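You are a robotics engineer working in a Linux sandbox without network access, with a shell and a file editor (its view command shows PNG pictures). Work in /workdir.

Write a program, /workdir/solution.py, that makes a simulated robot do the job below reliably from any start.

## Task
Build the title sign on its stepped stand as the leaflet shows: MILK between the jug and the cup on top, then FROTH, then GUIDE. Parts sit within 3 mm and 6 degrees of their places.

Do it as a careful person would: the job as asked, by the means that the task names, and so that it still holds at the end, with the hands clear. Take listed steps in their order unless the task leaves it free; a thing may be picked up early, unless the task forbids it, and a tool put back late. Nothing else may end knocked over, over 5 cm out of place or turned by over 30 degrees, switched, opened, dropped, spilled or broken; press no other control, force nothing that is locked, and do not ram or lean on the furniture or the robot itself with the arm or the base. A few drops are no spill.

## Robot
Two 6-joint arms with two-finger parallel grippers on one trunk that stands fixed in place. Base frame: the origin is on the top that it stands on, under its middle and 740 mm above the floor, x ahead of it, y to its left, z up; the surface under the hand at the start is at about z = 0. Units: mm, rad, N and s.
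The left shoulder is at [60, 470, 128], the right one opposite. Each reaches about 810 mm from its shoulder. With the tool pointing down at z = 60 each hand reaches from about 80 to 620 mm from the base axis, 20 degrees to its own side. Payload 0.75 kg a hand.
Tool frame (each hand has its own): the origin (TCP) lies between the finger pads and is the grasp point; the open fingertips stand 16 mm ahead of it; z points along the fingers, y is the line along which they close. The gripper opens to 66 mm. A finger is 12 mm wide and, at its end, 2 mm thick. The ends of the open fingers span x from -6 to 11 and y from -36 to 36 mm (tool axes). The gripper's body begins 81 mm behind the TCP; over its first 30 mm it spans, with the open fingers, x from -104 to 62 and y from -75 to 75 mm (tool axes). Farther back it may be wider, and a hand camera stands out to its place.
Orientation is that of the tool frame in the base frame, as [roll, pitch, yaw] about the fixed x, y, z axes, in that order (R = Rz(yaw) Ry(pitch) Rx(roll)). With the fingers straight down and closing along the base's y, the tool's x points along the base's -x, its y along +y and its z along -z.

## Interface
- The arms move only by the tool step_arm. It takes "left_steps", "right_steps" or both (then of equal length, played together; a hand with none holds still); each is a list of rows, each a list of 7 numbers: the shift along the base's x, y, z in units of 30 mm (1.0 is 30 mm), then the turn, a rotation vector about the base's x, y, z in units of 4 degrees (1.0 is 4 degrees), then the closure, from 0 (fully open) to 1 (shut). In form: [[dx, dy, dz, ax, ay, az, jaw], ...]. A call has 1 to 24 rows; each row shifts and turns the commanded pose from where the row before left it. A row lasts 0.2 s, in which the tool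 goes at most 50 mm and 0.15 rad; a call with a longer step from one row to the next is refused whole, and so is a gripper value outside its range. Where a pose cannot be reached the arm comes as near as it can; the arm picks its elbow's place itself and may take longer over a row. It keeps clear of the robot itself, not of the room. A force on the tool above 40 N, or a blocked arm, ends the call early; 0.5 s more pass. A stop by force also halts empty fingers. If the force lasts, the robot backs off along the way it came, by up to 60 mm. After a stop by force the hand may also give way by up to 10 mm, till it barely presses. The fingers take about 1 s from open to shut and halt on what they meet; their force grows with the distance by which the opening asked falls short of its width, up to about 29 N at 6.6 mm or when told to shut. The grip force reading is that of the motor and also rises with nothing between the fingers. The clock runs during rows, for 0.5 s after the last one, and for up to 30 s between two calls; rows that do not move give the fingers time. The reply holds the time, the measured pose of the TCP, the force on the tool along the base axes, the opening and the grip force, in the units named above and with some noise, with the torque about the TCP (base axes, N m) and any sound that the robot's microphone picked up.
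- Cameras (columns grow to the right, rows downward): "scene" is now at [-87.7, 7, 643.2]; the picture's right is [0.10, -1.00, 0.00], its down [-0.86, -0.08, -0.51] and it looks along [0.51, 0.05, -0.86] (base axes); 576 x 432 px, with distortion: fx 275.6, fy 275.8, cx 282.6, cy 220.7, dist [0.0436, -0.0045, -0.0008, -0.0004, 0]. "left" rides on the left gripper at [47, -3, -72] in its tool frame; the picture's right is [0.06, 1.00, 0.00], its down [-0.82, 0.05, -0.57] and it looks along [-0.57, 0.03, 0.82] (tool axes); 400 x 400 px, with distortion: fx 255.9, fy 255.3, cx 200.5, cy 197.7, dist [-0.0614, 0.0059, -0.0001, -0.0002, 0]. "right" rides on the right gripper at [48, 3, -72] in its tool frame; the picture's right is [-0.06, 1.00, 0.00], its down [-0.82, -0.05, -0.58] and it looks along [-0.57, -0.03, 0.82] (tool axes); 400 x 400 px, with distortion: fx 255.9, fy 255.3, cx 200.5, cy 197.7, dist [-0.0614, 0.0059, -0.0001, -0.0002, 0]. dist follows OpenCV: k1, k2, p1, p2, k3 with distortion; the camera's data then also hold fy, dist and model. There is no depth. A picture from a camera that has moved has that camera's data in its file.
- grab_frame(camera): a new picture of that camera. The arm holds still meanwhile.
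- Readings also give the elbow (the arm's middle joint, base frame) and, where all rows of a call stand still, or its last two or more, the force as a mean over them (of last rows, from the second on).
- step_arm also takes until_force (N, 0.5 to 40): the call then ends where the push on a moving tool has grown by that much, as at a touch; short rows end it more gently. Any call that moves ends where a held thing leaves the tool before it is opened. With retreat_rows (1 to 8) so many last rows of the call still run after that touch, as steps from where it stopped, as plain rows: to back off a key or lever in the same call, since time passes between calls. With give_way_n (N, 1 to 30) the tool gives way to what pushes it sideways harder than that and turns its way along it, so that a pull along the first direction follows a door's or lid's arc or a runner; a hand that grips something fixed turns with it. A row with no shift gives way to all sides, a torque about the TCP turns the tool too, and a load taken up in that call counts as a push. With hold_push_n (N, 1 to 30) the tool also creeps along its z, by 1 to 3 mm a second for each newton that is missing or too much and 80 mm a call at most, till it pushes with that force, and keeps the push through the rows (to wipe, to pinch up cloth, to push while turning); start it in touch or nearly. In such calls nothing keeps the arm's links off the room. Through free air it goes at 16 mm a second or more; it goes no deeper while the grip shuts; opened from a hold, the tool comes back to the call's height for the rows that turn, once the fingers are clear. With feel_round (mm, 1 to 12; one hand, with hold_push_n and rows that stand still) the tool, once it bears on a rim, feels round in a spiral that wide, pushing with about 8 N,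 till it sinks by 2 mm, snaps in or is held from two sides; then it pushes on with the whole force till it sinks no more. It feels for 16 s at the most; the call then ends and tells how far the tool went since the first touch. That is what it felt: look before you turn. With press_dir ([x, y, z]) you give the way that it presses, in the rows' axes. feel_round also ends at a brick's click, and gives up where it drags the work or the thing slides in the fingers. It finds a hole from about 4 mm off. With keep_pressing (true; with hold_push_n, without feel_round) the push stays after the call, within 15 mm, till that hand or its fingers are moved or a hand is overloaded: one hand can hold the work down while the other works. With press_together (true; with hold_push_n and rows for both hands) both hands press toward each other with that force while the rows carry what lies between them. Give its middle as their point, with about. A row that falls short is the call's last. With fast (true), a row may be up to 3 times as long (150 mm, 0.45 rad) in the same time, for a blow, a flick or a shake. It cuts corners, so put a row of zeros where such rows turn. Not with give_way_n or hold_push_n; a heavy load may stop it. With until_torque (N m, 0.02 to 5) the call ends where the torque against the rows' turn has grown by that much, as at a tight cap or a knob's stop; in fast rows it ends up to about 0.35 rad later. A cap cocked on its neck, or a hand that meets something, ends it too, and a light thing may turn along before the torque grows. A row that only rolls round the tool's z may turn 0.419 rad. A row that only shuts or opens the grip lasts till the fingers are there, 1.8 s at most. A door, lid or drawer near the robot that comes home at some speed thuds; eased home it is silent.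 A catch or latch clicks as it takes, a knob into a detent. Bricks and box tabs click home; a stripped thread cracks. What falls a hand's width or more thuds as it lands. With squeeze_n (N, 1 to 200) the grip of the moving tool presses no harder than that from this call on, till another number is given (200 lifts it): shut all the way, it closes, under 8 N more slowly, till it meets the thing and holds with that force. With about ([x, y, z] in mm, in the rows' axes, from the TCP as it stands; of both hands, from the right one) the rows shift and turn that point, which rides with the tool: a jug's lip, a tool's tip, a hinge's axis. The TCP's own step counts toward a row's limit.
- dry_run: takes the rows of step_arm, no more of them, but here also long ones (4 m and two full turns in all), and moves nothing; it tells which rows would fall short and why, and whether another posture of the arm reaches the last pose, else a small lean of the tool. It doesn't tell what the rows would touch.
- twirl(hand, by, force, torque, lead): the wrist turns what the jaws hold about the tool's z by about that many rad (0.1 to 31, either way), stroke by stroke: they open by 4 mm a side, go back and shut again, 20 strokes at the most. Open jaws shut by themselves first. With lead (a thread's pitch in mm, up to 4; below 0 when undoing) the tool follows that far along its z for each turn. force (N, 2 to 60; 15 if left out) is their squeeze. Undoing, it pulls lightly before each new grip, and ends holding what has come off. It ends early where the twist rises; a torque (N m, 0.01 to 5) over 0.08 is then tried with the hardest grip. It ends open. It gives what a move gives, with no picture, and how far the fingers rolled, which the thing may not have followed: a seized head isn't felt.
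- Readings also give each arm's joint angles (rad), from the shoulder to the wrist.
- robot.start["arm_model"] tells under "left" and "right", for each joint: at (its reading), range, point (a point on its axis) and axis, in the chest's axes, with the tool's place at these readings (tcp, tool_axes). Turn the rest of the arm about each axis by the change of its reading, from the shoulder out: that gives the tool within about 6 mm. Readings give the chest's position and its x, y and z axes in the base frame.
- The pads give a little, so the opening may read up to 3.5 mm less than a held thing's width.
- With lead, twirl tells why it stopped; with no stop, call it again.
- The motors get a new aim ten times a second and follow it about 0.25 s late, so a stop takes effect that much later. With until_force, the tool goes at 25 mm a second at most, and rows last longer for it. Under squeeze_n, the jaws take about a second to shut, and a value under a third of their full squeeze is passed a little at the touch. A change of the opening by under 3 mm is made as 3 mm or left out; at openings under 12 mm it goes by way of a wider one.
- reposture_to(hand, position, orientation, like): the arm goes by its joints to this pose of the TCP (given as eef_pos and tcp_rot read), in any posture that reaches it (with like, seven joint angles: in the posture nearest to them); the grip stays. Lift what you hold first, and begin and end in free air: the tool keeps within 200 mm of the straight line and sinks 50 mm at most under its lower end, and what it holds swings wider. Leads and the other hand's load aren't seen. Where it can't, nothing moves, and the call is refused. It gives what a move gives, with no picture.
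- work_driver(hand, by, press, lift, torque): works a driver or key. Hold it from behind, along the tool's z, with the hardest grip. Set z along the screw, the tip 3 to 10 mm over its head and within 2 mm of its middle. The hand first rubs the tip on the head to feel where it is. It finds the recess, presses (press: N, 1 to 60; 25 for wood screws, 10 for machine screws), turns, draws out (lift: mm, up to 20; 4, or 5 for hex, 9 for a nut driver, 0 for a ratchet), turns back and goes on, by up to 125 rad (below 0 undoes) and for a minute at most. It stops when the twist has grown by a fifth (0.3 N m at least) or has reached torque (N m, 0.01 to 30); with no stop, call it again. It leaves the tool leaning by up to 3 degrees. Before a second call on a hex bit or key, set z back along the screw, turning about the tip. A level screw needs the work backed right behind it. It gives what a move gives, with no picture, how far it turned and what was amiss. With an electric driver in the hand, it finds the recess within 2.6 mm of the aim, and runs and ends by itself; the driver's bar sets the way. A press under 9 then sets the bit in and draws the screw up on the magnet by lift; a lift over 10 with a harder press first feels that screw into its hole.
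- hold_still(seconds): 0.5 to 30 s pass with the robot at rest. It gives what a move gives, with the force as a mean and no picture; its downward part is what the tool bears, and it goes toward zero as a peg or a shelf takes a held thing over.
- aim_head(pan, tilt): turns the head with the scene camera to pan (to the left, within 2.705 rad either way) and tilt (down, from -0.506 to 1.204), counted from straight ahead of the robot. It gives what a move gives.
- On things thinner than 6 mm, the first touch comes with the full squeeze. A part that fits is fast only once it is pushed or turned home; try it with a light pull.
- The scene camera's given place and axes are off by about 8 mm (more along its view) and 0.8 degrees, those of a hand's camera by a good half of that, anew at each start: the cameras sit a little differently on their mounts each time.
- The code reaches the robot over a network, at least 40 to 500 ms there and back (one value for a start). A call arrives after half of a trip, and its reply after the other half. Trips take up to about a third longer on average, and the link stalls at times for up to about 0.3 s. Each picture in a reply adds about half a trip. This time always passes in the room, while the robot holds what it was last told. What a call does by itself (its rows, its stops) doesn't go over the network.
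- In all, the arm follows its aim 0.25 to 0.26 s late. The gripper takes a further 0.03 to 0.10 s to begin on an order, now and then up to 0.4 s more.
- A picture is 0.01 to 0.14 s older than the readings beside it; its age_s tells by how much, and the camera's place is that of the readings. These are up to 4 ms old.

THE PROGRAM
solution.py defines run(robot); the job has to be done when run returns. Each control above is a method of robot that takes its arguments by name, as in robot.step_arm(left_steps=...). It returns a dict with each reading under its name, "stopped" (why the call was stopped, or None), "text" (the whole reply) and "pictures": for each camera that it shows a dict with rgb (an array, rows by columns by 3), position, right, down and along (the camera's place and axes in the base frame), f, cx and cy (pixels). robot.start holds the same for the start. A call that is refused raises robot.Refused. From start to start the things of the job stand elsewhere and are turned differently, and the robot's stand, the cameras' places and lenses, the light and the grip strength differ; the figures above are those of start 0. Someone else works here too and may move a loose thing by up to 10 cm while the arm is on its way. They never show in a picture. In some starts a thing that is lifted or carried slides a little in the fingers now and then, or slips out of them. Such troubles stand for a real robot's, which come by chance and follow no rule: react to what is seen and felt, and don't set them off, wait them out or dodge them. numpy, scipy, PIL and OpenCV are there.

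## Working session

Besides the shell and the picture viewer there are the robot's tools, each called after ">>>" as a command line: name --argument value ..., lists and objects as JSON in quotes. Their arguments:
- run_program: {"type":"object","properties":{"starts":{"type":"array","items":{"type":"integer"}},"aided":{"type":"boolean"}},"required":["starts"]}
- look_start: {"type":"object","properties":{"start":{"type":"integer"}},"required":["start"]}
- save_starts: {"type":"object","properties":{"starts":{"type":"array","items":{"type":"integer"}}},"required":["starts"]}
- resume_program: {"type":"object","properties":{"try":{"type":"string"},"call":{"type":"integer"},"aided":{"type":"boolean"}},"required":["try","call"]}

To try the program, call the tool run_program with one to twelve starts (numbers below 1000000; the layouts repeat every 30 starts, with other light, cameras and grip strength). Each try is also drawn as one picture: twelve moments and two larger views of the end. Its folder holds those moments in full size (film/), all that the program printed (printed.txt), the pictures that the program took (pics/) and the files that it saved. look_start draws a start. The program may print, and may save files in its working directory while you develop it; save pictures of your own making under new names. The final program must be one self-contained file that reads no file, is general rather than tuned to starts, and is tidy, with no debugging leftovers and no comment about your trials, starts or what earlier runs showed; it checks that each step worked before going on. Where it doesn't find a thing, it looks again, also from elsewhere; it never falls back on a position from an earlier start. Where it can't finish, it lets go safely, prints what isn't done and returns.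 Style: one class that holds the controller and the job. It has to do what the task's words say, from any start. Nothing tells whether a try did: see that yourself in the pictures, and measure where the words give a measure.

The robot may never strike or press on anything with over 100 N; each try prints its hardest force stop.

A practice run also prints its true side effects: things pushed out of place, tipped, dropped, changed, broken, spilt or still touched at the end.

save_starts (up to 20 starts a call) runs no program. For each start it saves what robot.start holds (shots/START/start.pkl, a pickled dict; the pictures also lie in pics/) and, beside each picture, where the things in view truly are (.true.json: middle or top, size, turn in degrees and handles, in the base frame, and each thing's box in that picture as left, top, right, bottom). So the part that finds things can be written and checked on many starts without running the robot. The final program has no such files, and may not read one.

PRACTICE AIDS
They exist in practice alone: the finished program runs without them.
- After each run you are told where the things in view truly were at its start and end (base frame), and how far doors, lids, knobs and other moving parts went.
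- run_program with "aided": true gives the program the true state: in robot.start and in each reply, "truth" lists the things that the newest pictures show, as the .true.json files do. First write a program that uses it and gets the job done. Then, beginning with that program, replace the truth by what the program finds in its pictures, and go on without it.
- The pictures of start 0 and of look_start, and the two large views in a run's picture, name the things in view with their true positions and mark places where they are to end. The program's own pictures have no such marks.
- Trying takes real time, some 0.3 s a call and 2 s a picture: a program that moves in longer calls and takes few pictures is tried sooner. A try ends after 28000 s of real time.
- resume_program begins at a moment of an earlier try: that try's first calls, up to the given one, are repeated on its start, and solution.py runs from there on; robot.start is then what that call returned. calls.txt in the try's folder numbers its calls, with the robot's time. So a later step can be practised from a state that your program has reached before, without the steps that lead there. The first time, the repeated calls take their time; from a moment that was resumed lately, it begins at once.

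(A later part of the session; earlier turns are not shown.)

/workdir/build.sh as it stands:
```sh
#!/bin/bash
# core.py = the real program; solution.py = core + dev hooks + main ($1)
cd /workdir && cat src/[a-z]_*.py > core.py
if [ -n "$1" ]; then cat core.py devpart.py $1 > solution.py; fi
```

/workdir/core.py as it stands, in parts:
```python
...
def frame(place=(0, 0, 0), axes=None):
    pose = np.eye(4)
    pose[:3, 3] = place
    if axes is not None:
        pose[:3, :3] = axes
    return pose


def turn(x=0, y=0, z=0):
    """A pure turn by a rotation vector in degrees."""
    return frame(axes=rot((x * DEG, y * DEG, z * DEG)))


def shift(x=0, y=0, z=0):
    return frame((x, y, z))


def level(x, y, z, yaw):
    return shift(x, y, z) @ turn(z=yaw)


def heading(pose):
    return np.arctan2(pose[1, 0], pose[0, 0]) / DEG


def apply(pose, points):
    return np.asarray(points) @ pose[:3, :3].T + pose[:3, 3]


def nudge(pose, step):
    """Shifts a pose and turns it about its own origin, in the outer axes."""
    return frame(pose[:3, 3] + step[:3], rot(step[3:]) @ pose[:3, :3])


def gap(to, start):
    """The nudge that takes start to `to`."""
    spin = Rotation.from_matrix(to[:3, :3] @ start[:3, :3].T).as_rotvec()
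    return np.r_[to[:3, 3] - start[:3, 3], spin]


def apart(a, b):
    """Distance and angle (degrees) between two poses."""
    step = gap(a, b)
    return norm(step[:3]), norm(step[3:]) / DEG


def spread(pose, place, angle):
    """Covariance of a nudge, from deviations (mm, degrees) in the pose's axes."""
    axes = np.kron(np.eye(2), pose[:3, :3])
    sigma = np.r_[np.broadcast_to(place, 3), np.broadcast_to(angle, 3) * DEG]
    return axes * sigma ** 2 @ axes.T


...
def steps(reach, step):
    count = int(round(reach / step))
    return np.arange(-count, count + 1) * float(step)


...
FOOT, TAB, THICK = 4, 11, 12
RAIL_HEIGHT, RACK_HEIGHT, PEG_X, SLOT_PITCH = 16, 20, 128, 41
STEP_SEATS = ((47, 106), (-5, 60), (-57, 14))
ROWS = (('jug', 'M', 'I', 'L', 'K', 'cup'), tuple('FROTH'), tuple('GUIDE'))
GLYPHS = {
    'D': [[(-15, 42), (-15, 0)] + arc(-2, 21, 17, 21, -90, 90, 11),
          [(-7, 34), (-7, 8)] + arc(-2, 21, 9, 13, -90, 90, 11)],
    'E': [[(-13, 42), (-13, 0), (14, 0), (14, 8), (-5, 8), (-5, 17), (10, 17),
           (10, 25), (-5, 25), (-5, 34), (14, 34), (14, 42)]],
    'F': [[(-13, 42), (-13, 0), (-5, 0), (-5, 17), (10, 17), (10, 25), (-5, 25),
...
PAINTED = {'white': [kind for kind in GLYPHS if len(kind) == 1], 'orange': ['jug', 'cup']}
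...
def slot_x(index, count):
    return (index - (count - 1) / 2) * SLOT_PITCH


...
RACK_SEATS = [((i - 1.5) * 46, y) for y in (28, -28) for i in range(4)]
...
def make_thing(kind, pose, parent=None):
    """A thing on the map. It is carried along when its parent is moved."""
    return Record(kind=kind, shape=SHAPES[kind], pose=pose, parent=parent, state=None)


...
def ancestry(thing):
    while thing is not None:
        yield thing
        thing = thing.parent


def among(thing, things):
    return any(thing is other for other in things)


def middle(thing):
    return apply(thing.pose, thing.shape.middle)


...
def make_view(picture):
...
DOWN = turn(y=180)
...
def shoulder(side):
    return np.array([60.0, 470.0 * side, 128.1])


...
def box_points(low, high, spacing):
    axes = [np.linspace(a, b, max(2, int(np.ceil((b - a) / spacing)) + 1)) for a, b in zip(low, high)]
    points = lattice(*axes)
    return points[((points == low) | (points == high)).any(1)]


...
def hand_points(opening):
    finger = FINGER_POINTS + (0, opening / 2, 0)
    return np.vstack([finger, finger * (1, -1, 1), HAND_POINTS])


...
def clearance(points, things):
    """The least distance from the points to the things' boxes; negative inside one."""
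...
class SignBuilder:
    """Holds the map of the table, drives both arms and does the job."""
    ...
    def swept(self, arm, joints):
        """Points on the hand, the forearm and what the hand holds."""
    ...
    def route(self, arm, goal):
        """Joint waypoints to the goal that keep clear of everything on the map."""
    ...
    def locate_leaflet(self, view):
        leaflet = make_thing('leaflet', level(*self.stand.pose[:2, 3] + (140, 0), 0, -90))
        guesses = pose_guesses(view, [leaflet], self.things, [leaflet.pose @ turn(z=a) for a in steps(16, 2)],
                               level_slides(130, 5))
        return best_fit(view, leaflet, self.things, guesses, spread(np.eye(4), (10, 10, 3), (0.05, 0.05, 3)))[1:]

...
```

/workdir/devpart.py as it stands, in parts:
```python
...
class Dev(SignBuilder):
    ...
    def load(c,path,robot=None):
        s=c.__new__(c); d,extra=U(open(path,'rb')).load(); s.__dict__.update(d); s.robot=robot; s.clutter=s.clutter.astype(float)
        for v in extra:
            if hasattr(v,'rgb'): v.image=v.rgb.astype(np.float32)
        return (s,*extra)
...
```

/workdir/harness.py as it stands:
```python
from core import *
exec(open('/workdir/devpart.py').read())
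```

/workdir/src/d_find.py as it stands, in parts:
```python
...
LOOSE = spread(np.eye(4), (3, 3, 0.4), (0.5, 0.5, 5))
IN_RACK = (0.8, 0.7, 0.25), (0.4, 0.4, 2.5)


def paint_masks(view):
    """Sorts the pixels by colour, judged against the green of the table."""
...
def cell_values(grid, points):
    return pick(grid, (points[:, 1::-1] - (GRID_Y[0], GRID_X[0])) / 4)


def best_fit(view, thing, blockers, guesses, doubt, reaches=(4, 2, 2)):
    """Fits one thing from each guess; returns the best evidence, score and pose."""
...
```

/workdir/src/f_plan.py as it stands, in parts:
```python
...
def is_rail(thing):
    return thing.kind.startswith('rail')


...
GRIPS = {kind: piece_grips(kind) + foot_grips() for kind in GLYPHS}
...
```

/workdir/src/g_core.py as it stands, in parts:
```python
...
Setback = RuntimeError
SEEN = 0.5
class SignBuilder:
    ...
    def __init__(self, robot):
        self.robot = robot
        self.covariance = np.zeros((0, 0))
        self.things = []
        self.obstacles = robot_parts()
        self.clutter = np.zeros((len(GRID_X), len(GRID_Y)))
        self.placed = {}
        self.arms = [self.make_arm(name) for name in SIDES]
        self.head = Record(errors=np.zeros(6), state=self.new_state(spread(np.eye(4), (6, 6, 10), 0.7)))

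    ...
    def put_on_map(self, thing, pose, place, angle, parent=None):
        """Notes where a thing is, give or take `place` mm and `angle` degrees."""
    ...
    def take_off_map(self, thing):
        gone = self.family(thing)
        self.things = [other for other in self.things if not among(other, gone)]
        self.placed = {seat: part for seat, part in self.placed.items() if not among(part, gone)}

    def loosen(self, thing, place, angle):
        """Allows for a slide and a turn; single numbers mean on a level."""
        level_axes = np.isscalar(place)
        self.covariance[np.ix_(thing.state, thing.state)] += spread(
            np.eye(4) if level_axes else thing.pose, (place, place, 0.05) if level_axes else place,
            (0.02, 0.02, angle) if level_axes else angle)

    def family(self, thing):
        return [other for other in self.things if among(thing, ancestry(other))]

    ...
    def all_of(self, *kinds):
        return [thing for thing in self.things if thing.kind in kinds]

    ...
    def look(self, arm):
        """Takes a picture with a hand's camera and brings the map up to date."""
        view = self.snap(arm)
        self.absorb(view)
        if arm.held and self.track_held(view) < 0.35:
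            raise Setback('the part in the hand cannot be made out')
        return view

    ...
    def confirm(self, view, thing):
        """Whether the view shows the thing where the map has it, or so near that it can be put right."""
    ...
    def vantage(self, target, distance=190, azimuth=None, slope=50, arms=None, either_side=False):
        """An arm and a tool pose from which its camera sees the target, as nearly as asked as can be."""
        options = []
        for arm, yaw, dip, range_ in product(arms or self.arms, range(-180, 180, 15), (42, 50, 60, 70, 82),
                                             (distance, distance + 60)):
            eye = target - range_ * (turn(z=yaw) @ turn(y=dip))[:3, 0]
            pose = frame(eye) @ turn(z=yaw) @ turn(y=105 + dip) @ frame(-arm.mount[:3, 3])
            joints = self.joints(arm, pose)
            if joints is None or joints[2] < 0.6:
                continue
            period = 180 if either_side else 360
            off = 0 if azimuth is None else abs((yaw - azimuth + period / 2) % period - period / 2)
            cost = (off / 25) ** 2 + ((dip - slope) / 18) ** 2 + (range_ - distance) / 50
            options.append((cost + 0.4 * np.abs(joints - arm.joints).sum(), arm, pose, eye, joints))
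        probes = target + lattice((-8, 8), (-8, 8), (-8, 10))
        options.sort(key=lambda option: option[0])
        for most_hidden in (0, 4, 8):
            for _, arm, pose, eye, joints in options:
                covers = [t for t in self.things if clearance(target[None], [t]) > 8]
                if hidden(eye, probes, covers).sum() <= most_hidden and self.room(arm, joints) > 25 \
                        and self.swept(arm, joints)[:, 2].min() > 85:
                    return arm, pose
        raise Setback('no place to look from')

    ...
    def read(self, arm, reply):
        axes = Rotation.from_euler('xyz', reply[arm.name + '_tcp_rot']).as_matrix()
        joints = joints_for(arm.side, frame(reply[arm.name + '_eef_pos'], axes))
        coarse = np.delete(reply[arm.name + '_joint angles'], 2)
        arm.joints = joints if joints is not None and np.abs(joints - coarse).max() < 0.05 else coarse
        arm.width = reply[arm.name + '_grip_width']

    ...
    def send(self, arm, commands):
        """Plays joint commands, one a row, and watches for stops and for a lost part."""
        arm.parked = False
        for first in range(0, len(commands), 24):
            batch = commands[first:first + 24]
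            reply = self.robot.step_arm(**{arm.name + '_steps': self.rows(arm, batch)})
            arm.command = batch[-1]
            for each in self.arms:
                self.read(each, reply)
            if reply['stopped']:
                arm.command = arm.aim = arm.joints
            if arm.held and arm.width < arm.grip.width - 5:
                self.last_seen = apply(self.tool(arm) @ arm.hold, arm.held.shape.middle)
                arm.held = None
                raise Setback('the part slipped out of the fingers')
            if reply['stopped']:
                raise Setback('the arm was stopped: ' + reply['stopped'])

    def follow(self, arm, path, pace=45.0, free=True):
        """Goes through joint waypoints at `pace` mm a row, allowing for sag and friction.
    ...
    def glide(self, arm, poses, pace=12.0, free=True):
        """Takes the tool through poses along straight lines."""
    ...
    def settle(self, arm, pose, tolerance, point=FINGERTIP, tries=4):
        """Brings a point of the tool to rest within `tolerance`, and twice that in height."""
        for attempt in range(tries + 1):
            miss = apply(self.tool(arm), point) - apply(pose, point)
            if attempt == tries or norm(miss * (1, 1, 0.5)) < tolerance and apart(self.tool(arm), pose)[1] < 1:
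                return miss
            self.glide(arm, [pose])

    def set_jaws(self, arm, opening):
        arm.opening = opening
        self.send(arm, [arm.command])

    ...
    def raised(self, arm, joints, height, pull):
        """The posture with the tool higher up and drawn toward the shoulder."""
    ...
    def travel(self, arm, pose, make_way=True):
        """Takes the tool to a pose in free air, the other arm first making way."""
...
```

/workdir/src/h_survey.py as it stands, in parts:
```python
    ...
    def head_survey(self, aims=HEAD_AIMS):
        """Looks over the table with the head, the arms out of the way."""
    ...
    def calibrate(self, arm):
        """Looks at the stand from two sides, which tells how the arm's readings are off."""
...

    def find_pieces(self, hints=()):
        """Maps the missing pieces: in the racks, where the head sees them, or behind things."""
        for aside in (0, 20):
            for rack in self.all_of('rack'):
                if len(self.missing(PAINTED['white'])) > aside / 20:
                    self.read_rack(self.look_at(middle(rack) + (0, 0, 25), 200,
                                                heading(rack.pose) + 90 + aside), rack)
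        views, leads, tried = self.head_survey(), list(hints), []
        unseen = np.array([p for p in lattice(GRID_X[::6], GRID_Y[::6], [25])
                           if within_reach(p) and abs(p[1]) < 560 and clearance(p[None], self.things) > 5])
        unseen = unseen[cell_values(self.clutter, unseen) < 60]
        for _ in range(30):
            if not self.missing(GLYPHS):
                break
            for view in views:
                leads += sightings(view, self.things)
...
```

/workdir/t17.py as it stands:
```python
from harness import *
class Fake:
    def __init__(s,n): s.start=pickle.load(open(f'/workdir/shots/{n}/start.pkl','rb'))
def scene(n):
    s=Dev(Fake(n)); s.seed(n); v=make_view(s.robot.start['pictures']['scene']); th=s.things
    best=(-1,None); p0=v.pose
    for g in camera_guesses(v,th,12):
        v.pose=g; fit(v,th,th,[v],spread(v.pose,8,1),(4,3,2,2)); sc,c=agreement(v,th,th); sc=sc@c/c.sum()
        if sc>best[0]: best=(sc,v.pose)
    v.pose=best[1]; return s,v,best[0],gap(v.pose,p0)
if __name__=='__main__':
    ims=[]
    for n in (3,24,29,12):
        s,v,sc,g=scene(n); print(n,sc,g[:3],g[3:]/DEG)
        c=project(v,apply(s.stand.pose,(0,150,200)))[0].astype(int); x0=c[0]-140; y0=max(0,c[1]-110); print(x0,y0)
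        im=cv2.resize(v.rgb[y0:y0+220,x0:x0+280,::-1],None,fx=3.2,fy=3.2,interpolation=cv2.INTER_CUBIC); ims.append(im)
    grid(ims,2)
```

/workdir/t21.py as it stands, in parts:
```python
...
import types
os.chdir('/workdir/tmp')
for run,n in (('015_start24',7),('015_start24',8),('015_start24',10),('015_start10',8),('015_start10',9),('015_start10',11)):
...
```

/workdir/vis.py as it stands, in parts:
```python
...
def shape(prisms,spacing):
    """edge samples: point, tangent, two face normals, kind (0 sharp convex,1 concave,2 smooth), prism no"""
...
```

```bash
cd /workdir && cat >> src/f_plan.py <<'EOF'
# A seat is a row and a slot in it; the slot None stands for the row's rail.
SEATS = [(row, None) for row in (2, 1, 0)] + [
    (row, slot) for row, kinds in enumerate(ROWS)
    for slot in sorted(range(len(kinds)), key=lambda i: abs(slot_x(i, len(kinds))))]
OPEN_TO_TAKE, OPEN_TO_LEAVE, REGRIP_COST = 16, 8, 12


def kind_for(seat):
    row, slot = seat
    return 'rail%d' % len(ROWS[row]) if slot is None else ROWS[row][slot]


def tipped(facing, angle):
    """A piece tipped about the front corner of its tab on the `facing` side."""
    corner = shift(9 * facing, -4, -TAB)
    return corner @ turn(x=angle, y=facing * angle) @ inv(corner)


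def circle(radius):
    return [(radius * np.cos(angle), radius * np.sin(angle)) for angle in np.arange(9) * np.pi / 4]


EOF
cat > src/i_plan.py <<'EOF'
    # ------------------------------------------------------------ planning

    def seat_poses(self, seat):
        """The poses that a part may have in a seat; a rail may lie either way round."""
        row, slot = seat
        if slot is None:
            return [self.stand.pose @ shift(0, *STEP_SEATS[row]) @ turn(z=yaw) for yaw in (0, 180)]
        rail = self.placed[row, None]
        reversed_ = rail.pose[:3, 0] @ self.stand.pose[:3, 0] < 0
        return [rail.pose @ turn(z=180 * reversed_) @ shift(slot_x(slot, len(ROWS[row])), 0, RAIL_HEIGHT)]

    def reach_cost(self, arm, *tools):
        """How awkward these tool poses are for the arm; infinite if one is out of reach."""
        cost = 0.0
        for tool in tools:
            joints = self.joints(arm, tool)
            if joints is None or joints[2] < 0.45:
                return np.inf
            cramped = 200 - norm((tool[:3, 3] - shoulder(arm.side))[:2])
            cost = max(cost, 12 * max(0, 1 - joints[2]) ** 2 + 8 * max(0, abs(joints[5]) - 2.6)
                       + max(0, cramped) / 6 + 20 * max(0, 0.45 - joints[4]))
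        return cost

    def crowding_cost(self, tool, width, play, but):
        """How near the hand comes to other things, its fingers shut and open."""
        things = [thing for thing in self.things + self.obstacles if not among(thing, but)]
        shut, wide = (apply(tool, hand_points(width + extra)) for extra in (0, play))
        room = min(clearance(wide, things), wide[:, 2].min())
        if room < -1:
            return np.inf
        clutter = (wide[:, 2] - 0.7 * cell_values(self.clutter, wide)).min()
        return max(0, 5 - room) ** 2 / 2 + max(0, 1 - clearance(shut, things)) + max(0, -clutter) / 2

    def resting_cost(self, arm, grip, part, pose):
        """The cost of a grip on a part that rests at this pose."""
        tool = pose @ grip.pose
        cost = self.reach_cost(arm, tool, shift(z=45) @ tool)
        if cost < np.inf:
            cost += self.crowding_cost(tool, grip.width, OPEN_TO_TAKE, [part])
        return cost

    def seating_cost(self, arm, grip, part, pose):
        if grip.facing == 0:
            return np.inf
        tool, rail = pose @ grip.pose, is_rail(part)
        hover = shift(z=40) @ pose @ tipped(grip.facing, 0 if rail else 5) @ grip.pose
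        cost = self.reach_cost(arm, tool, shift(z=40) @ tool, hover)
        if cost < np.inf:
            cost += self.crowding_cost(tool, grip.width, OPEN_TO_LEAVE, [part] + [self.stand] * rail)
        return cost

    def free_spots(self, part):
        """Poses in which the part could stand on bare table, with the cost of being hemmed in."""
        others = [thing for thing in self.things + self.obstacles if thing is not part]
        outline, spots = box_points(part.shape.low, part.shape.high, 14), []
        for x, y, yaw in product(range(110, 420, 35), steps(315, 35), range(0, 360, 30)):
            pose = level(x, y, -part.shape.low[2], yaw)
            points = apply(pose, outline)
            if not cell_values(self.clutter, points).any():
                room = clearance(points, others)
                if room > 12:
                    spots.append((max(0, 50 - room) / 10 + np.hypot(x - 220, y) / 200, pose))
        return sorted(spots, key=lambda spot: spot[0])

    def ways(self, cost_of, choices, seat):
        """The feasible ones of the (arm, grip, part, pose) choices, the cheapest first."""
        found = []
        for arm, grip, part, pose in choices:
            cost = grip.cost + cost_of(arm, grip, part, pose)
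            cost += 3 * self.failures[seat, arm.name, grip.facing] + 8 * self.failures[seat, arm.name, id(grip)]
            if cost < np.inf:
                found.append(Record(cost=cost, arm=arm, grip=grip, part=part, pose=pose))
        return sorted(found, key=lambda way: way.cost)

    def plan(self, seat):
        """The next move toward filling a seat: straight there, or to a spot for a better grip."""
        goals, grips, arm = self.seat_poses(seat), GRIPS[kind_for(seat)], self.holder
        if arm:
            starts = [Record(cost=0, arm=arm, grip=arm.grip, part=arm.held)]
        else:
            starts = self.ways(self.resting_cost, [(arm, grip, part, part.pose) for arm, grip, part
                                                   in product(self.arms, grips, self.spare(seat))], seat)
        best = Record(cost=np.inf)
        for start, goal in product(starts, goals):
            if start.cost < best.cost:
                cost = start.cost + self.seating_cost(start.arm, start.grip, start.part, goal)
                if cost < best.cost:
                    best = Record(cost=cost, start=start, goal=goal, final=True)
        if starts and starts[0].cost + REGRIP_COST < best.cost:
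            ends = self.ways(self.seating_cost, product(self.arms, grips, [starts[0].part], goals), seat)
            best = self.best_spot(starts, ends, best)
        if best.cost == np.inf:
            raise Setback('no way to bring the %s to its place' % kind_for(seat))
        return best

    def best_spot(self, starts, ends, best):
        """The cheapest move to the table from which one of the ends can follow, if it beats `best`."""
        def varied(ways):
            firsts = {}
            for way in ways:
                firsts.setdefault((way.arm.name, tuple(way.grip.pose[:3, 2].round(1))), way)
            return list(firsts.values())[:8]

        def cheapest(ways, pose, limit):
            found = np.inf, None
            for way in ways:
                if way.cost < min(found[0], limit):
                    cost = way.cost + self.resting_cost(way.arm, way.grip, way.part, pose)
                    found = min(found, (cost, way), key=lambda item: item[0])
            return found

        starts, ends = varied(starts), varied(ends)
        for cost, pose in self.free_spots(starts[0].part) if ends else ():
            allowance = best.cost - REGRIP_COST - cost - 1
            if allowance < starts[0].cost + ends[0].cost:
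                break
            first, start = cheapest(starts, pose, allowance - ends[0].cost)
            second = cheapest(ends, pose, allowance - first)[0] if first < np.inf else np.inf
            if first + second < allowance:
                best = Record(cost=REGRIP_COST + cost + first + second, start=start, goal=pose, final=False)
        return best

EOF
cat > src/j_handle.py <<'EOF'
    # ------------------------------------------------------------ handling

    def check(self, arm, thing):
        if not self.confirm(self.look(arm), thing):
            raise Setback('the %s is not where it was' % thing.kind)

    def lose(self, part, place):
        """Takes a part off the map, to be looked for near this place first."""
        self.take_off_map(part)
        self.hints += [Record(paint=paint, place=np.r_[place[:2], 25], merit=2.0)
                       for paint, kinds in PAINTED.items() if part.kind in kinds]

    def offset(self, arm, pose):
        """The held part's pose, seen from the given one."""
        return inv(pose) @ self.tool(arm) @ arm.hold

    def take(self, arm, part, grip):
        """Grips a part and lifts it clear."""
        def aim(height):
            return shift(z=height) @ part.pose @ grip.pose

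        arm.grip, arm.opening = grip, grip.width + OPEN_TO_TAKE
        self.travel(arm, aim(45))
        for height in (22, 18):
            if not self.confirm(self.look(arm), part):
                self.lose(part, middle(part))
                raise Setback('the %s is not where it was' % part.kind)
            self.settle(arm, aim(height), 2, tries=2)
        if norm(self.settle(arm, aim(0), 1.2)) > 5:
            raise Setback('the fingers did not get down around the %s' % part.kind)
        self.set_jaws(arm, 0)
        if abs(arm.width + 0.8 - grip.width) > 2.5:
            self.set_jaws(arm, grip.width + OPEN_TO_TAKE)
            self.loosen(part, 3, 5)
            raise Setback('the fingers did not close on the %s' % part.kind)
        ideal = inv(grip.pose)
        arm.held, arm.hold = part, nudge(ideal, gap(inv(self.tool(arm)) @ part.pose, ideal) * (1, 0, 1, 0, 1, 0))
        if part.parent is not None:
            self.loosen(list(ancestry(part))[-1], 1, 0.5)
        self.take_off_map(part)
        self.glide(arm, [shift(z=18) @ self.tool(arm), shift(z=45) @ self.tool(arm)])
        self.look(arm)

    def release(self, arm, pose, doubt, parent=None):
        """Lets go of the part at this pose and draws back; returns a view of it."""
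        part, arm.held = arm.held, None
        self.put_on_map(part, pose, *doubt, parent)
        self.set_jaws(arm, arm.grip.width + OPEN_TO_LEAVE)
        self.glide(arm, [shift(z=18) @ self.tool(arm), shift(z=40) @ self.tool(arm)])
        self.set_jaws(arm, 50)
        return self.look(arm)

    def set_down(self, arm, pose):
        """Stands the held part on the table."""
        def aim(height):
            return shift(z=height) @ pose @ inv(arm.hold)

        part = arm.held
        self.travel(arm, aim(30))
        self.look(arm)
        self.settle(arm, aim(8), 2, apply(arm.hold, (0, 0, part.shape.low[2])), 3)
        for depth in (6, 10):
            self.glide(arm, [aim(-depth)], 3, False)
            height = self.offset(arm, pose)[2, 3]
            if height > 3 - depth:
                break
        if height > 5:
            raise Setback('something is under the %s' % part.kind)
        rest = self.tool(arm) @ arm.hold
        view = self.release(arm, level(*rest[:2, 3], pose[2, 3], heading(rest)), ((2, 2, 0.3), (0.3, 0.3, 2)))
        if not self.confirm(view, part):
            self.lose(part, middle(part))
            raise Setback('the %s did not stay standing' % part.kind)

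    def come_over(self, arm, aim, support):
        """Brings the held part over its support, looking first from above the whole stand."""
        lowest = apply(aim() @ arm.hold, arm.held.shape.low)[2]
        top = max(apply(thing.pose, thing.shape.high)[2] for thing in self.family(self.stand))
        joints = self.joints(arm, aim())
        high = None if joints is None else self.raised(arm, joints, top + 15 - lowest, 0)
        if high is not None and top > lowest:
            self.travel(arm, self.tool(arm, high))
            self.check(arm, self.stand)
        self.travel(arm, aim())
        self.check(arm, support)

    def insert_piece(self, arm, seat):
        """Dips a corner of the tab into the slot, slides it into the slot's corner and rights it."""
        rail, facing = self.placed[seat[0], None], arm.grip.facing

        def aim(x, y, height, tip=5):
            return (self.seat_poses(seat)[0] @ shift(facing * x, -y, height + TAB) @ tipped(facing, tip)
                    @ inv(arm.hold))

        def standing_out():
            return self.offset(arm, self.seat_poses(seat)[0])[2, 3]

        self.come_over(arm, lambda: aim(-1.5, -1.5, 22), rail)
        for _ in range(4):
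            self.glide(arm, [aim(-1.5, -1.5, 5)])
            self.check(arm, rail)
            self.settle(arm, aim(-1.5, -1.5, 4), 0.8, apply(arm.hold, (0, 0, -TAB)))
            self.glide(arm, [aim(-1.5, -1.5, -3), aim(2.5, 2.5, -4), aim(2, 2, -8, 3)], 3, False)
            for radius in (2, 4):
                if standing_out() > TAB - 3:
                    self.glide(arm, [aim(x, y, -6, 3) for x, y in circle(radius)], 3, False)
            if standing_out() <= TAB - 3:
                self.glide(arm, [aim(0, 0, -TAB - 2, 0)], 3, False)
                if standing_out() > 1:
                    self.glide(arm, [aim(x, y, -TAB - 5, 0) for x, y in circle(1.5) + [(0, 0)]], 3, False)
                self.look(arm)
                if standing_out() < 2:
                    return self.release(arm, self.seat_poses(seat)[0], IN_SLOT, rail)
            self.glide(arm, [shift(z=TAB + 6 - standing_out()) @ self.tool(arm)], 6)
        raise Setback('the %s does not go into its slot' % arm.held.kind)

    def seat_rail(self, arm, seat, goal):
        """Lowers the rail on to its pegs and rubs it round till both holes have dropped over them."""
        stand, way_round = self.stand, turn(z=180 * (goal[:3, 0] @ self.stand.pose[:3, 0] < 0))

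        def aim(x, y, height, yaw=0.0, roll=4):
            return (self.seat_poses(seat)[0] @ shift(x, y, height) @ turn(x=roll * (seat[0] > 0), z=yaw)
                    @ way_round @ inv(arm.hold))

        def heights():
            return apply(self.offset(arm, self.seat_poses(seat)[0]), [(-PEG_X, 0, 0), (PEG_X, 0, 0)])[:, 2]

        self.come_over(arm, lambda: aim(0, 0, 36), stand)
        for _ in range(4):
            self.glide(arm, [aim(0, 0, 19)])
            self.check(arm, stand)
            self.settle(arm, aim(0, 0, 18), 0.8, arm.hold[:3, 3])
            self.glide(arm, [aim(0, 0, 5)], 3, False)
            for radius in (1.5, 3, 4.5, 3, 1.5):
                if heights().mean() < 2.5:
                    break
                depth = heights().mean() - 7
                self.glide(arm, [aim(x, y, depth, 0.4 * (-1) ** i) for i, (x, y) in enumerate(circle(radius))],
                           3, False)
            self.glide(arm, [aim(0, 0, max(heights().mean() - 6, -3), roll=2)], 3, False)
            self.look(arm)
            if heights().max() < 4:
                return self.release(arm, self.seat_poses(seat)[0] @ way_round, ON_PEGS, stand)
            self.glide(arm, [shift(z=19 - heights().min()) @ self.tool(arm)], 6)
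            self.look(arm)
        raise Setback('the rail does not go over its pegs')

    def misfit(self, view, seat):
        """Fits a placed part freely; returns its score, its pose and whether that is off its seat."""
        part = self.placed[seat]
        others = [thing for thing in self.things if thing is not part]
        doubt = spread(part.pose, 2, (2, 1, 1) if is_rail(part) else 3)
        _, score, pose = best_fit(view, make_thing(part.kind, part.pose), others,
                                  [shift(z=height) @ part.pose for height in (0, 4, 8, 12)], doubt)
        distance, angle = min(apart(pose, goal) for goal in self.seat_poses(seat))
        return score, pose, distance > 2.5 or angle > 5

EOF
cat > src/k_job.py <<'EOF'
    # ------------------------------------------------------------ the job

    @property
    def holder(self):
        return next((arm for arm in self.arms if arm.held), None)

    def spare(self, seat):
        return [part for part in self.all_of(kind_for(seat)) if not among(part, self.placed.values())]

    def survey(self):
        self.head_survey()
        for arm in self.arms:
            self.calibrate(arm)
        self.find_pieces()

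    def fill(self, seat):
        """Brings a part to a seat, by way of the table if the grip has to change."""
        if not self.holder and not self.spare(seat):
            self.head_survey() if seat[1] is None else self.find_pieces()
            if not self.spare(seat):
                raise Setback('the %s cannot be found' % kind_for(seat))
        for _ in range(4):
            move = self.plan(seat)
            arm, part, grip = move.start.arm, move.start.part, move.start.grip
            self.failures.update([(seat, arm.name, grip.facing), (seat, arm.name, id(grip))])
            if not arm.held:
                self.take(arm, part, grip)
            if move.final:
                view = self.seat_rail(arm, seat, move.goal) if seat[1] is None else self.insert_piece(arm, seat)
                self.placed[seat] = part
                return self.accept(seat, [view])
            self.set_down(arm, move.goal)
            self.failures.subtract([(seat, arm.name, grip.facing), (seat, arm.name, id(grip))])
        raise Setback('no good grip on the %s' % kind_for(seat))

    def accept(self, seat, views):
        """Keeps a part as placed only if the views show it in its seat."""
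        part = self.placed[seat]
        score, pose, off = max((self.misfit(view, seat) for view in views), key=lambda result: result[0])
        if score < SEEN:
            self.lose(part, middle(part))
            raise Setback('the %s is not to be seen in its place' % part.kind)
        if off:
            del self.placed[seat]
            self.put_on_map(part, pose, (1, 1, 1), (1, 1, 1), part.parent)
            raise Setback('the %s does not sit right' % part.kind)

    def recover(self):
        """Draws the hands up and looks the table over again."""
        for arm in self.arms:
            above = None if arm.parked else self.raised(arm, arm.joints, 40, 0)
            if above is not None:
                self.follow(arm, [above], 12)
        self.head_survey()

    def persist(self, step, *arguments, tries=6):
        """Runs a step, and again after each setback; tells whether it got done."""
        for attempt in range(tries):
            try:
                if attempt:
                    self.recover()
                step(*arguments)
                return True
            except Setback as setback:
                print('Setback:', setback)
        return False

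    def build(self):
        self.persist(self.survey)
        for seat in SEATS:
            if seat[1] is None or (seat[0], None) in self.placed:
                self.persist(self.fill, seat)
        self.persist(self.park, *self.arms)
        print('Not done:', [kind_for(seat) for seat in SEATS if seat not in self.placed])
EOF
python3 - <<'EOF'
p='/workdir/src/d_find.py'; s=open(p).read()
s=s.replace("IN_RACK = (0.8, 0.7, 0.25), (0.4, 0.4, 2.5)\n","IN_RACK = (0.8, 0.7, 0.25), (0.4, 0.4, 2.5)\nIN_SLOT = (0.4, 0.4, 0.25), (0.4, 0.4, 1.5)\nON_PEGS = (0.5, 0.5, 0.25), (0.3, 0.1, 0.2)\n")
open(p,'w').write(s)
p='/workdir/src/g_core.py'; s=open(p).read()
s=s.replace("        self.placed = {}\n","        self.placed, self.hints, self.failures = {}, [], Counter()\n")
s=s.replace("""                self.last_seen = apply(self.tool(arm) @ arm.hold, arm.held.shape.middle)
""","""                self.lose(arm.held, apply(self.tool(arm) @ arm.hold, arm.held.shape.middle))
""")
s=s.replace("product(arms or self.arms, range(-180, 180, 15), (42, 50, 60, 70, 82),\n                                             (distance, distance + 60)):","product(arms, range(-180, 180, 15), (42, 50, 60, 70, 82),\n                                             (distance, distance + 60)):")
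s=s.replace("""as nearly as asked as can be.\"\"\"
        options = []
""","""as nearly as asked as can be.\"\"\"
        options, arms = [], arms or [arm for arm in self.arms if not arm.held]
""")
open(p,'w').write(s)
p='/workdir/src/h_survey.py'; s=open(p).read()
s=s.replace("def find_pieces(self, hints=()):","def find_pieces(self):")
s=s.replace("views, leads, tried = self.head_survey(), list(hints), []","views, leads, tried, self.hints = self.head_survey(), self.hints, [], []")
open(p,'w').write(s)
EOF
./build.sh; python3 -c "
import json;d=json.load(open('/workdir/shots/0/pics/000_scene.true.json')) if 0 else None
import glob;print(glob.glob('/workdir/shots/0/*'),glob.glob('/workdir/shots/0/*/*'))"; sed -n 1,30p t20.py | cut -c1-200
```

```text
['/workdir/shots/0/start.pkl', '/workdir/shots/0/pics'] ['/workdir/shots/0/pics/000_scene.png', '/workdir/shots/0/pics/000_left.json', '/workdir/shots/0/pics/000_left.png', '/workdir/shots/0/pics/000_scene.json', '/workdir/shots/0/pics/000_scene.true.json', '/workdir/shots/0/pics/000_right.true.json', '/workdir/shots/0/pics/000_right.png', '/workdir/shots/0/pics/000_left.true.json', '/workdir/shots/0/pics/000_right.json']
from t17 import *
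import sys
ims=[]
for n in range(int(sys.argv[1]),int(sys.argv[2])):
    s,v,sc,g=scene(n); M=paint_masks(v); found=[]; msg=[]; t0=time.time()
    for kind,cnt in(('stand',1),('leaflet',1),('rack',2),('rail',3)):
        if kind=='leaflet':
            t=make_thing(kind,None); p=found[0].pose[:3,3]; t.pose=level(p[0]+140,p[1],0,-90)
            G=pose_guesses(v,[t],found,[t.pose@turn(z=a) for a in steps(16,2)],level_slides(130,5))
            e,sc,t.pose=best_fit(v,t,found,G,(10,10,3),(.05,.05,3)); found.append(t); msg.append('leaf %.2f %s'%(sc,np.r_[t.pose[:2,3]-p[:2],heading(t.pose)].round())); continue
        paint,*size=FOOTPRINTS[kind]
        for P in footprint_matches(v,M[paint]&~silhouettes(v,found),*size,cnt+2):
            best=None
            for k in (('rail5','rail6') if kind=='rail' else (kind,)):
                t=make_thing(k,P); riders=[make_thing('M',P@shift(*q,20),t) for q in RACK_SEATS] if k=='rack' else []
                G=pose_guesses(v,[t],found,[P@turn(z=a) for a in steps(9 if kind!='rail' else 3,1.5)],level_slides(40 if kind!='rail' else 16,2.5),3)
                r=best_fit(v,t,found,G,(8,8,.3),(.05,.05,3))
                if best is None or r[0]>best[0]: best=r+(k,); 
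            t=make_thing(best[3],best[2]); d=min([(norm(u.pose[:2,3]-t.pose[:2,3]),u.kind) for u in s.things if u.kind[:4]==kind[:4]] or [(999,'')])
            msg.append('%s %.2f %s'%(t.kind,best[1],'ok' if d[0]<5 and d[1]==t.kind else 'BAD%.0f'%d[0]))
            if best[1]>.45: found.append(t)
    S=sightings(v,s.things[:0]+found+[p for p in s.pieces if p.parent])
    print(n,'%.1fs'%(time.time()-t0),'|'.join(msg),[(x.paint[0],round(x.merit,1),*x.place[:2].round().astype(int).tolist()) for x in S])
    im=draw(v,found,1)
    for x in S: cv2.circle(im,tuple(x.pixel.astype(int)),10,(255,0,0) if x.paint=='white' else (0,255,255),1)
    cv2.putText(im,str(n),(5,420),0,.9,(0,255,255),2); ims.append(im)
grid(ims[:12],3)
```

```bash
cd /workdir && python3 -c "
import json;d=json.load(open('shots/23/pics/000_scene.true.json'));print(type(d));
for t in (d if isinstance(d,list) else d.get('things',d)): print(t)" | cut -c1-230; grep -n "def scene" -A22 t17.py | cut -c1-240
```

```text
<class 'dict'>
{'name': 'stepped sign stand', 'centre': [396.0, -79.0, 59.0], 'size': [284.0, 156.0, 118.0], 'yaw': -84.0, 'tilt': 0, 'foot_top_z': [0.0, 118.0], 'box': [209, 148, 330, 241]}
{'name': 'five-slot rail', 'centre': [116.0, -158.0, 8.0], 'size': [280.0, 28.0, 16.0], 'yaw': 70.0, 'tilt': 0, 'foot_top_z': [0.0, 16.0], 'box': [267, 279, 392, 311]}
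{'name': 'letter g', 'centre': [361.0, 124.0, 37.0], 'size': [34.0, 12.0, 57.0], 'yaw': -119.0, 'tilt': 0, 'foot_top_z': [9.0, 66.0], 'box': [188, 212, 205, 227]}
{'name': 'letter u', 'centre': [437.0, -318.0, 38.0], 'size': [34.0, 12.0, 57.0], 'yaw': -98.0, 'tilt': 0, 'foot_top_z': [9.0, 66.0], 'box': [344, 164, 358, 179]}
{'name': 'letter i', 'centre': [334.0, 191.0, 38.0], 'size': [34.0, 12.0, 57.0], 'yaw': -119.0, 'tilt': 0, 'foot_top_z': [9.0, 66.0], 'box': [160, 225, 177, 241]}
{'name': 'letter d', 'centre': [428.0, 245.0, 38.0], 'size': [34.0, 12.0, 57.0], 'yaw': -119.0, 'tilt': 0, 'foot_top_z': [9.0, 66.0], 'box': [137, 197, 157, 214]}
{'name': 'letter e', 'centre': [406.0, 204.0, 38.0], 'size': [34.0, 12.0, 57.0], 'yaw': -119.0, 'tilt': 0, 'foot_top_z': [9.0, 66.0], 'box': [154, 202, 172, 219]}
{'name': 'five-slot rail', 'centre': [217.0, -228.0, 8.0], 'size': [280.0, 28.0, 16.0], 'yaw': -93.0, 'tilt': 0, 'foot_top_z': [0.0, 16.0], 'box': [287, 237, 400, 264]}
{'name': 'letter f', 'centre': [384.0, 164.0, 38.0], 'size': [34.0, 12.0, 57.0], 'yaw': -119.0, 'tilt': 0, 'foot_top_z': [9.0, 66.0], 'box': [170, 206, 189, 223]}
{'name': 'letter r', 'centre': [426.0, -483.0, 6.0], 'size': [34.0, 12.0, 57.0], 'yaw': 133.0, 'tilt': 90, 'foot_top_z': [0.0, 12.0], 'box': [393, 167, 415, 182]}
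{'name': 'letter o', 'centre': [486.0, -371.0, 37.0], 'size': [34.0, 12.0, 57.0], 'yaw': -98.0, 'tilt': 0, 'foot_top_z': [9.0, 66.0], 'box': [356, 150, 370, 164]}
{'name': 'letter t', 'centre': [443.0, -273.0, 38.0], 'size': [34.0, 12.0, 57.0], 'yaw': -98.0, 'tilt': 0, 'foot_top_z': [9.0, 66.0], 'box': [328, 165, 342, 180]}
{'name': 'letter h', 'centre': [379.0, 272.0, 38.0], 'size': [34.0, 12.0, 57.0], 'yaw': -119.0, 'tilt': 0, 'foot_top_z': [9.0, 66.0], 'box': [123, 214, 146, 232]}
{'name': 'six-slot rail', 'centre': [275.0, -90.0, 8.0], 'size': [280.0, 28.0, 16.0], 'yaw': -90.0, 'tilt': 0, 'foot_top_z': [0.0, 16.0], 'box': [229, 225, 339, 256]}
{'name': 'wooden jug picture', 'centre': [627.0, -408.0, 29.0], 'size': [34.0, 12.0, 57.0], 'yaw': 92.0, 'tilt': 0, 'foot_top_z': [0.0, 57.0], 'box': [351, 119, 365, 137]}
{'name': 'letter m', 'centre': [492.0, -326.0, 38.0], 'size': [34.0, 12.0, 57.0], 'yaw': -98.0, 'tilt': 0, 'foot_top_z': [9.0, 66.0], 'box': [341, 150, 355, 165]}
4:def scene(n):
5-    s=Dev(Fake(n)); s.seed(n); v=make_view(s.robot.start['pictures']['scene']); th=s.things
6-    best=(-1,None); p0=v.pose
7-    for g in camera_guesses(v,th,12):
8-        v.pose=g; fit(v,th,th,[v],spread(v.pose,8,1),(4,3,2,2)); sc,c=agreement(v,th,th); sc=sc@c/c.sum()
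9-        if sc>best[0]: best=(sc,v.pose)
10-    v.pose=best[1]; return s,v,best[0],gap(v.pose,p0)
11-if __name__=='__main__':
12-    ims=[]
13-    for n in (3,24,29,12):
14-        s,v,sc,g=scene(n); print(n,sc,g[:3],g[3:]/DEG)
15-        c=project(v,apply(s.stand.pose,(0,150,200)))[0].astype(int); x0=c[0]-140; y0=max(0,c[1]-110); print(x0,y0)
16-        im=cv2.resize(v.rgb[y0:y0+220,x0:x0+280,::-1],None,fx=3.2,fy=3.2,interpolation=cv2.INTER_CUBIC); ims.append(im)
17-    grid(ims,2)
```

```bash
cd /workdir && cat >> harness.py <<'EOF'
import glob,types
def kind_of(name):
    if name.startswith('letter'): return name[-1].upper()
    for k,v in (('jug','jug'),('cup picture','cup'),('five-slot','rail5'),('six-slot','rail6'),('sign stand','stand'),('rack','rack')):
        if k in name: return v
def truth_things(items):
    out=[]
    for t in items:
        k=kind_of(t['name'])
        if not k or t['size'][0] not in(34,280,284,188): continue
        c=np.array(t['centre']); R=turn(z=t['yaw'])@turn(x=t['tilt'] if t['tilt']>60 else 0)
        if k in GLYPHS: P=frame(c)@R@shift(z=(11-t['size'][2]/2))
        else: P=level(c[0],c[1],t['foot_top_z'][0],t['yaw'])
        out.append((k,P))
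    return out
def seed(n):
    st=pickle.load(open('/workdir/shots/%d/start.pkl'%n,'rb')); s=Dev(types.SimpleNamespace(start=st,calls=0,time=0)); seen=[]
    for f in glob.glob('/workdir/shots/%d/pics/*.true.json'%n):
        d=json.load(open(f))
        for k,P in truth_things(d['things']):
            if all(apart(P,Q)[0]>3 for _,Q in seen): seen.append((k,P))
    for k,P in seen: SignBuilder.put_on_map(s,make_thing(k,P),P,1,1)
    v=make_view(st['pictures']['scene']); sc,P=s.locate_leaflet(v); SignBuilder.put_on_map(s,make_thing('leaflet',P),P,1,1)
    return s,v
EOF
cat > t22.py <<'EOF'
from harness import *
os.chdir('/workdir/tmp')
def go(s,arm,pose,name,msg):
    for o in s.arms:
        if o is not arm: o.joints=s.joints(o,shift(230,470*o.side,300)@DOWN)
    j=s.joints(arm,pose)
    try: s.route(arm,j)
    except Setback: msg.append('[noway %s]'%name)
    arm.joints=j
for n in map(int,sys.argv[1:]):
    s,v=seed(n); msg=[]; t0=time.time(); rel=0
    for seat in SEATS:
        k=kind_for(seat)
        if not s.spare(seat): msg.append(k+'?'); continue
        for _ in range(3):
            try: m=s.plan(seat)
            except (Setback,KeyError) as e: msg.append(k+'!!!'); break
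            a,p,g=m.start.arm,m.start.part,m.start.grip
            a.opening=a.width=g.width+16; go(s,a,shift(z=45)@p.pose@g.pose,'pick',msg)
            a.held,a.hold,a.grip=p,inv(g.pose),g; a.opening=a.width=g.width; s.take_off_map(p); go(s,a,shift(z=35)@m.goal@g.pose,'put',msg)
            a.held=None; s.put_on_map(p,m.goal,1,1,s.stand if m.final else None)
            if not m.final: msg.append('%s>%s%.0f'%(k,a.name[0],m.cost)); rel+=1
            else:
                s.placed[seat]=p
                if m.cost>9: msg.append('%s=%s%.0f'%(k,a.name[0],m.cost))
                break
    print(n,'%.0fs'%(time.time()-t0),'relays',rel,*msg,flush=True)
EOF
(python3 t22.py $(seq 0 14) > tmp/p1.txt 2>&1 &  python3 t22.py $(seq 15 29) > tmp/p2.txt 2>&1; wait); cat tmp/p1.txt tmp/p2.txt | cut -c1-250
```

```text
0 17s relays 1 L? [noway put] K? jug>r13 cup? I?
1 17s relays 4 I>l15 L? K? [noway put] cup? H>l17 I? D>l16 E>l15
2 17s relays 1 L? K? jug>r13 cup? [noway put] [noway put] I? [noway put]
3 18s relays 1 L? [noway put] K? jug>r13 cup? I? [noway put]
4 17s relays 4 I>l15 L? K? jug>r36 cup? [noway put] H>l17 I? D=l10 E>l15
5 15s relays 4 I>l15 M? K>l15 O? R? H>l17 U? E>l15
6 16s relays 3 L? M>r15 K? jug>r13 cup? R>r16 I?
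7 19s relays 5 I>l15 L? K? cup? R? H>l17 D>l16 G>l24 E>l17
8 15s relays 3 I>l15 L? K? [noway put] cup? R? H>l17 E>l15
9 19s relays 2 L? K? [noway put] cup? [noway put] H>l17 I? G>l30 [noway put]
10 18s relays 0 L? K? cup? I?
11 21s relays 0 L? K? cup? [noway put] I? [noway put]
12 17s relays 4 I>l15 L? K? jug>r31 cup? [noway put] H>l17 I? D=l13 E>l15
13 19s relays 4 I>l16 L? K? [noway put] cup? H>l17 I? D>l16 E>l16
14 21s relays 0 L? K? [noway put] cup? [noway put] [noway put] I? [noway put]
15 17s relays 0 L? K? [noway put] cup? [noway put] I? [noway put]
16 15s relays 3 I>l15 L? K? [noway put] cup? [noway put] H>l17 I? D=l10 E>l15
17 18s relays 0 L? K? [noway put] cup? [noway put] I? [noway put]
18 17s relays 3 I>l15 L? K? cup? H>l17 I? D=l10 E>l15
19 15s relays 4 I>l16 L? K? [noway put] cup? H>l17 I? D>l16 E>l15
20 16s relays 1 rail5=r9 L? K? cup? H>l17 I? D=l11
21 15s relays 3 L? K? jug>r14 cup? R? H>l17 E>l15
22 16s relays 2 L? K? [noway put] cup? H>l17 I? D=l9 E>l15
23 17s relays 4 L? K? jug>r16 cup? R>r32 H>l17 I? D=l10 E>l15
24 20s relays 1 L? K? [noway put] jug=r9 cup? R>r32 I?
25 18s relays 2 L? K? [noway put] cup? [noway put] H>l17 I? D=l10 E>l15
26 16s relays 1 K? jug? cup? R? H>l17 [noway put]
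27 18s relays 0 L? K? [noway pick] [noway put] cup? [noway put] I? [noway put]
28 18s relays 2 L? M>r15 K? jug>r13 cup? [noway put] I? [noway put]
29 16s relays 1 L? K? jug>r15 cup? I?
```

```bash
cd /workdir && python3 - <<'EOF'
p='harness.py'; s=open(p).read()
s=s.replace("    for k,P in seen: Sign","""    for names in ('DEFGHIIK','LMO_TU__'):
        k,P=next((k,P) for k,P in seen if k in names and k!='I' and len(k)==1)
        R=P@inv(shift(*RACK_SEATS[names.index(k)],20)); R[2,3]=0
        seen.append(('rack',R))
        for k,q in zip(names.replace('O_','OR' if not any(k=='R' for k,_ in seen) and n%3 else 'O_'),RACK_SEATS):
            if k!='_' and all(apart(R@shift(*q,20),Q)[0]>8 for _,Q in seen): seen.append((k,R@shift(*q,20)))
    for k,P in seen: Sign""")
open(p,'w').write(s)
EOF
cat > t23.py <<'EOF'
from harness import *
exec(open('/workdir/t22.py').read().split('for n in map')[0].replace("except Setback: msg.append('[noway %s]'%name)","except Setback: why(s,arm,j,name)"))
def why(s,arm,goal,name):
    print(name,arm.name,arm.held and arm.held.kind,'rooms',s.room(arm,arm.joints),s.room(arm,goal),s.tool(arm)[:3,3],s.tool(arm,goal)[:3,3],goal)
    P=s.tool(arm,goal)
    for h in (0,20,40,60,90,120):
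        j=s.raised(arm,goal,h,0)
        if j is not None:
            pts=s.swept(arm,j); c=sorted((round(clearance(pts,[t]),1),t.kind) for t in s.things+s.obstacles)[:2]
            print('   ',h,s.tool(arm,j)[:3,3]-P[:3,3],c)
exec('for n in map'+open('/workdir/t22.py').read().split('for n in map')[1])
EOF
python3 t23.py 2 9 | cut -c1-200
```

```text
put right R rooms 45.50000000000005 7.799999999999905 [ 318.84 -444.    108.56] [396.64  24.88 163.06] [ 0.9   0.76  0.66  0.24  1.47 -0.74]
    0 [ 0.  0. -0.] [(np.float64(7.8), 'O'), (np.float64(24.0), 'rail5')]
    20 [ -8.44 -12.4   20.  ] [(np.float64(-2.0), 'O'), (np.float64(37.0), 'stand')]
    40 [ -8.44 -12.4   40.  ] [(np.float64(18.0), 'O'), (np.float64(45.1), 'rail6')]
    60 [-16.87 -24.8   60.  ] [(np.float64(38.6), 'O'), (np.float64(58.6), 'I')]
    90 [-25.31 -37.21  90.  ] [(np.float64(69.8), 'O'), (np.float64(71.3), 'I')]
    120 [-33.75 -49.61 120.  ] [(np.float64(93.0), 'I'), (np.float64(93.0), 'L')]
put left E rooms 34.499999999999986 8.999999999999957 [445.53 291.29 116.86] [353.2  -99.4  116.36] [ 1.02  0.76  0.86  0.27  1.06 -0.55]
    0 [-0. -0.  0.] [(np.float64(9.0), 'D'), (np.float64(21.6), 'T')]
    20 [-0. -0. 20.] [(np.float64(9.0), 'D'), (np.float64(28.7), 'stand')]
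    40 [ 0. -0. 40.] [(np.float64(20.1), 'D'), (np.float64(36.8), 'rail5')]
    60 [-0. -0. 60.] [(np.float64(39.1), 'D'), (np.float64(40.0), 'H')]
    90 [-6.87 13.34 90.  ] [(np.float64(50.9), 'H'), (np.float64(50.9), 'T')]
    120 [-13.73  26.67 120.  ] [(np.float64(73.4), 'H'), (np.float64(73.4), 'T')]
2 24s relays 3 K>l17 jug>r13 cup? H>l17
put right jug rooms 30.76759142888062 7.000000000000114 [ 327.69 -425.23  103.96] [451.72  43.18 204.46] [ 0.79  0.82  0.5   0.46  1.33 -0.77]
    0 [ -9.1  -11.92   0.  ] [(np.float64(-3.1), 'M'), (np.float64(24.0), 'rail6')]
    20 [ -9.1  -11.92  20.  ] [(np.float64(-2.0), 'M'), (np.float64(43.9), 'I')]
    40 [-18.2  -23.85  40.  ] [(np.float64(18.9), 'M'), (np.float64(37.0), 'I')]
    60 [-27.3  -35.77  60.  ] [(np.float64(40.7), 'M'), (np.float64(45.3), 'I')]
    90 [-36.41 -47.69  90.  ] [(np.float64(72.0), 'M'), (np.float64(72.4), 'I')]
    120 [-45.51 -59.62 120.  ] [(100.0, 'D'), (100.0, 'E')]
put right R rooms 45.49999999999987 7.799999999999908 [ 559.13 -488.9   105.78] [398.58 -21.74 160.28] [ 0.89  0.68  0.77  0.11  1.55 -0.66]
    0 [0. 0. 0.] [(np.float64(7.8), 'O'), (np.float64(24.0), 'rail5')]
    20 [ 0.  0. 20.] [(np.float64(7.8), 'O'), (np.float64(28.7), 'stand')]
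    40 [ -9.04 -11.97  40.  ] [(np.float64(18.0), 'O'), (np.float64(44.7), 'rail6')]
    60 [ -9.04 -11.97  60.  ] [(np.float64(38.0), 'O'), (np.float64(48.8), 'I')]
    90 [-27.12 -35.91  90.  ] [(np.float64(69.5), 'O'), (np.float64(70.0), 'I')]
    120 [-36.16 -47.88 120.  ] [(np.float64(91.5), 'I'), (np.float64(91.5), 'L')]
put left E rooms 34.50000000000014 8.999999999999915 [529.06 264.89 116.86] [ 344.74 -126.59  116.36] [ 1.05  0.92  0.57  0.28  1.21 -0.58]
    0 [ 0. -0. -0.] [(np.float64(9.0), 'D'), (np.float64(21.6), 'T')]
    20 [-6.46 13.54 20.  ] [(np.float64(-2.0), 'D'), (np.float64(34.7), 'stand')]
    40 [-6.46 13.54 40.  ] [(np.float64(18.0), 'D'), (np.float64(42.8), 'rail5')]
    60 [-12.92  27.07  60.  ] [(np.float64(38.0), 'D'), (np.float64(47.9), 'I')]
    90 [-19.38  40.61  90.  ] [(np.float64(64.0), 'T'), (np.float64(64.5), 'H')]
    120 [-25.84  54.15 120.  ] [(np.float64(84.6), 'O'), (np.float64(84.6), 'T')]
9 22s relays 2 K>l15 cup? H>l17 G!!!
```

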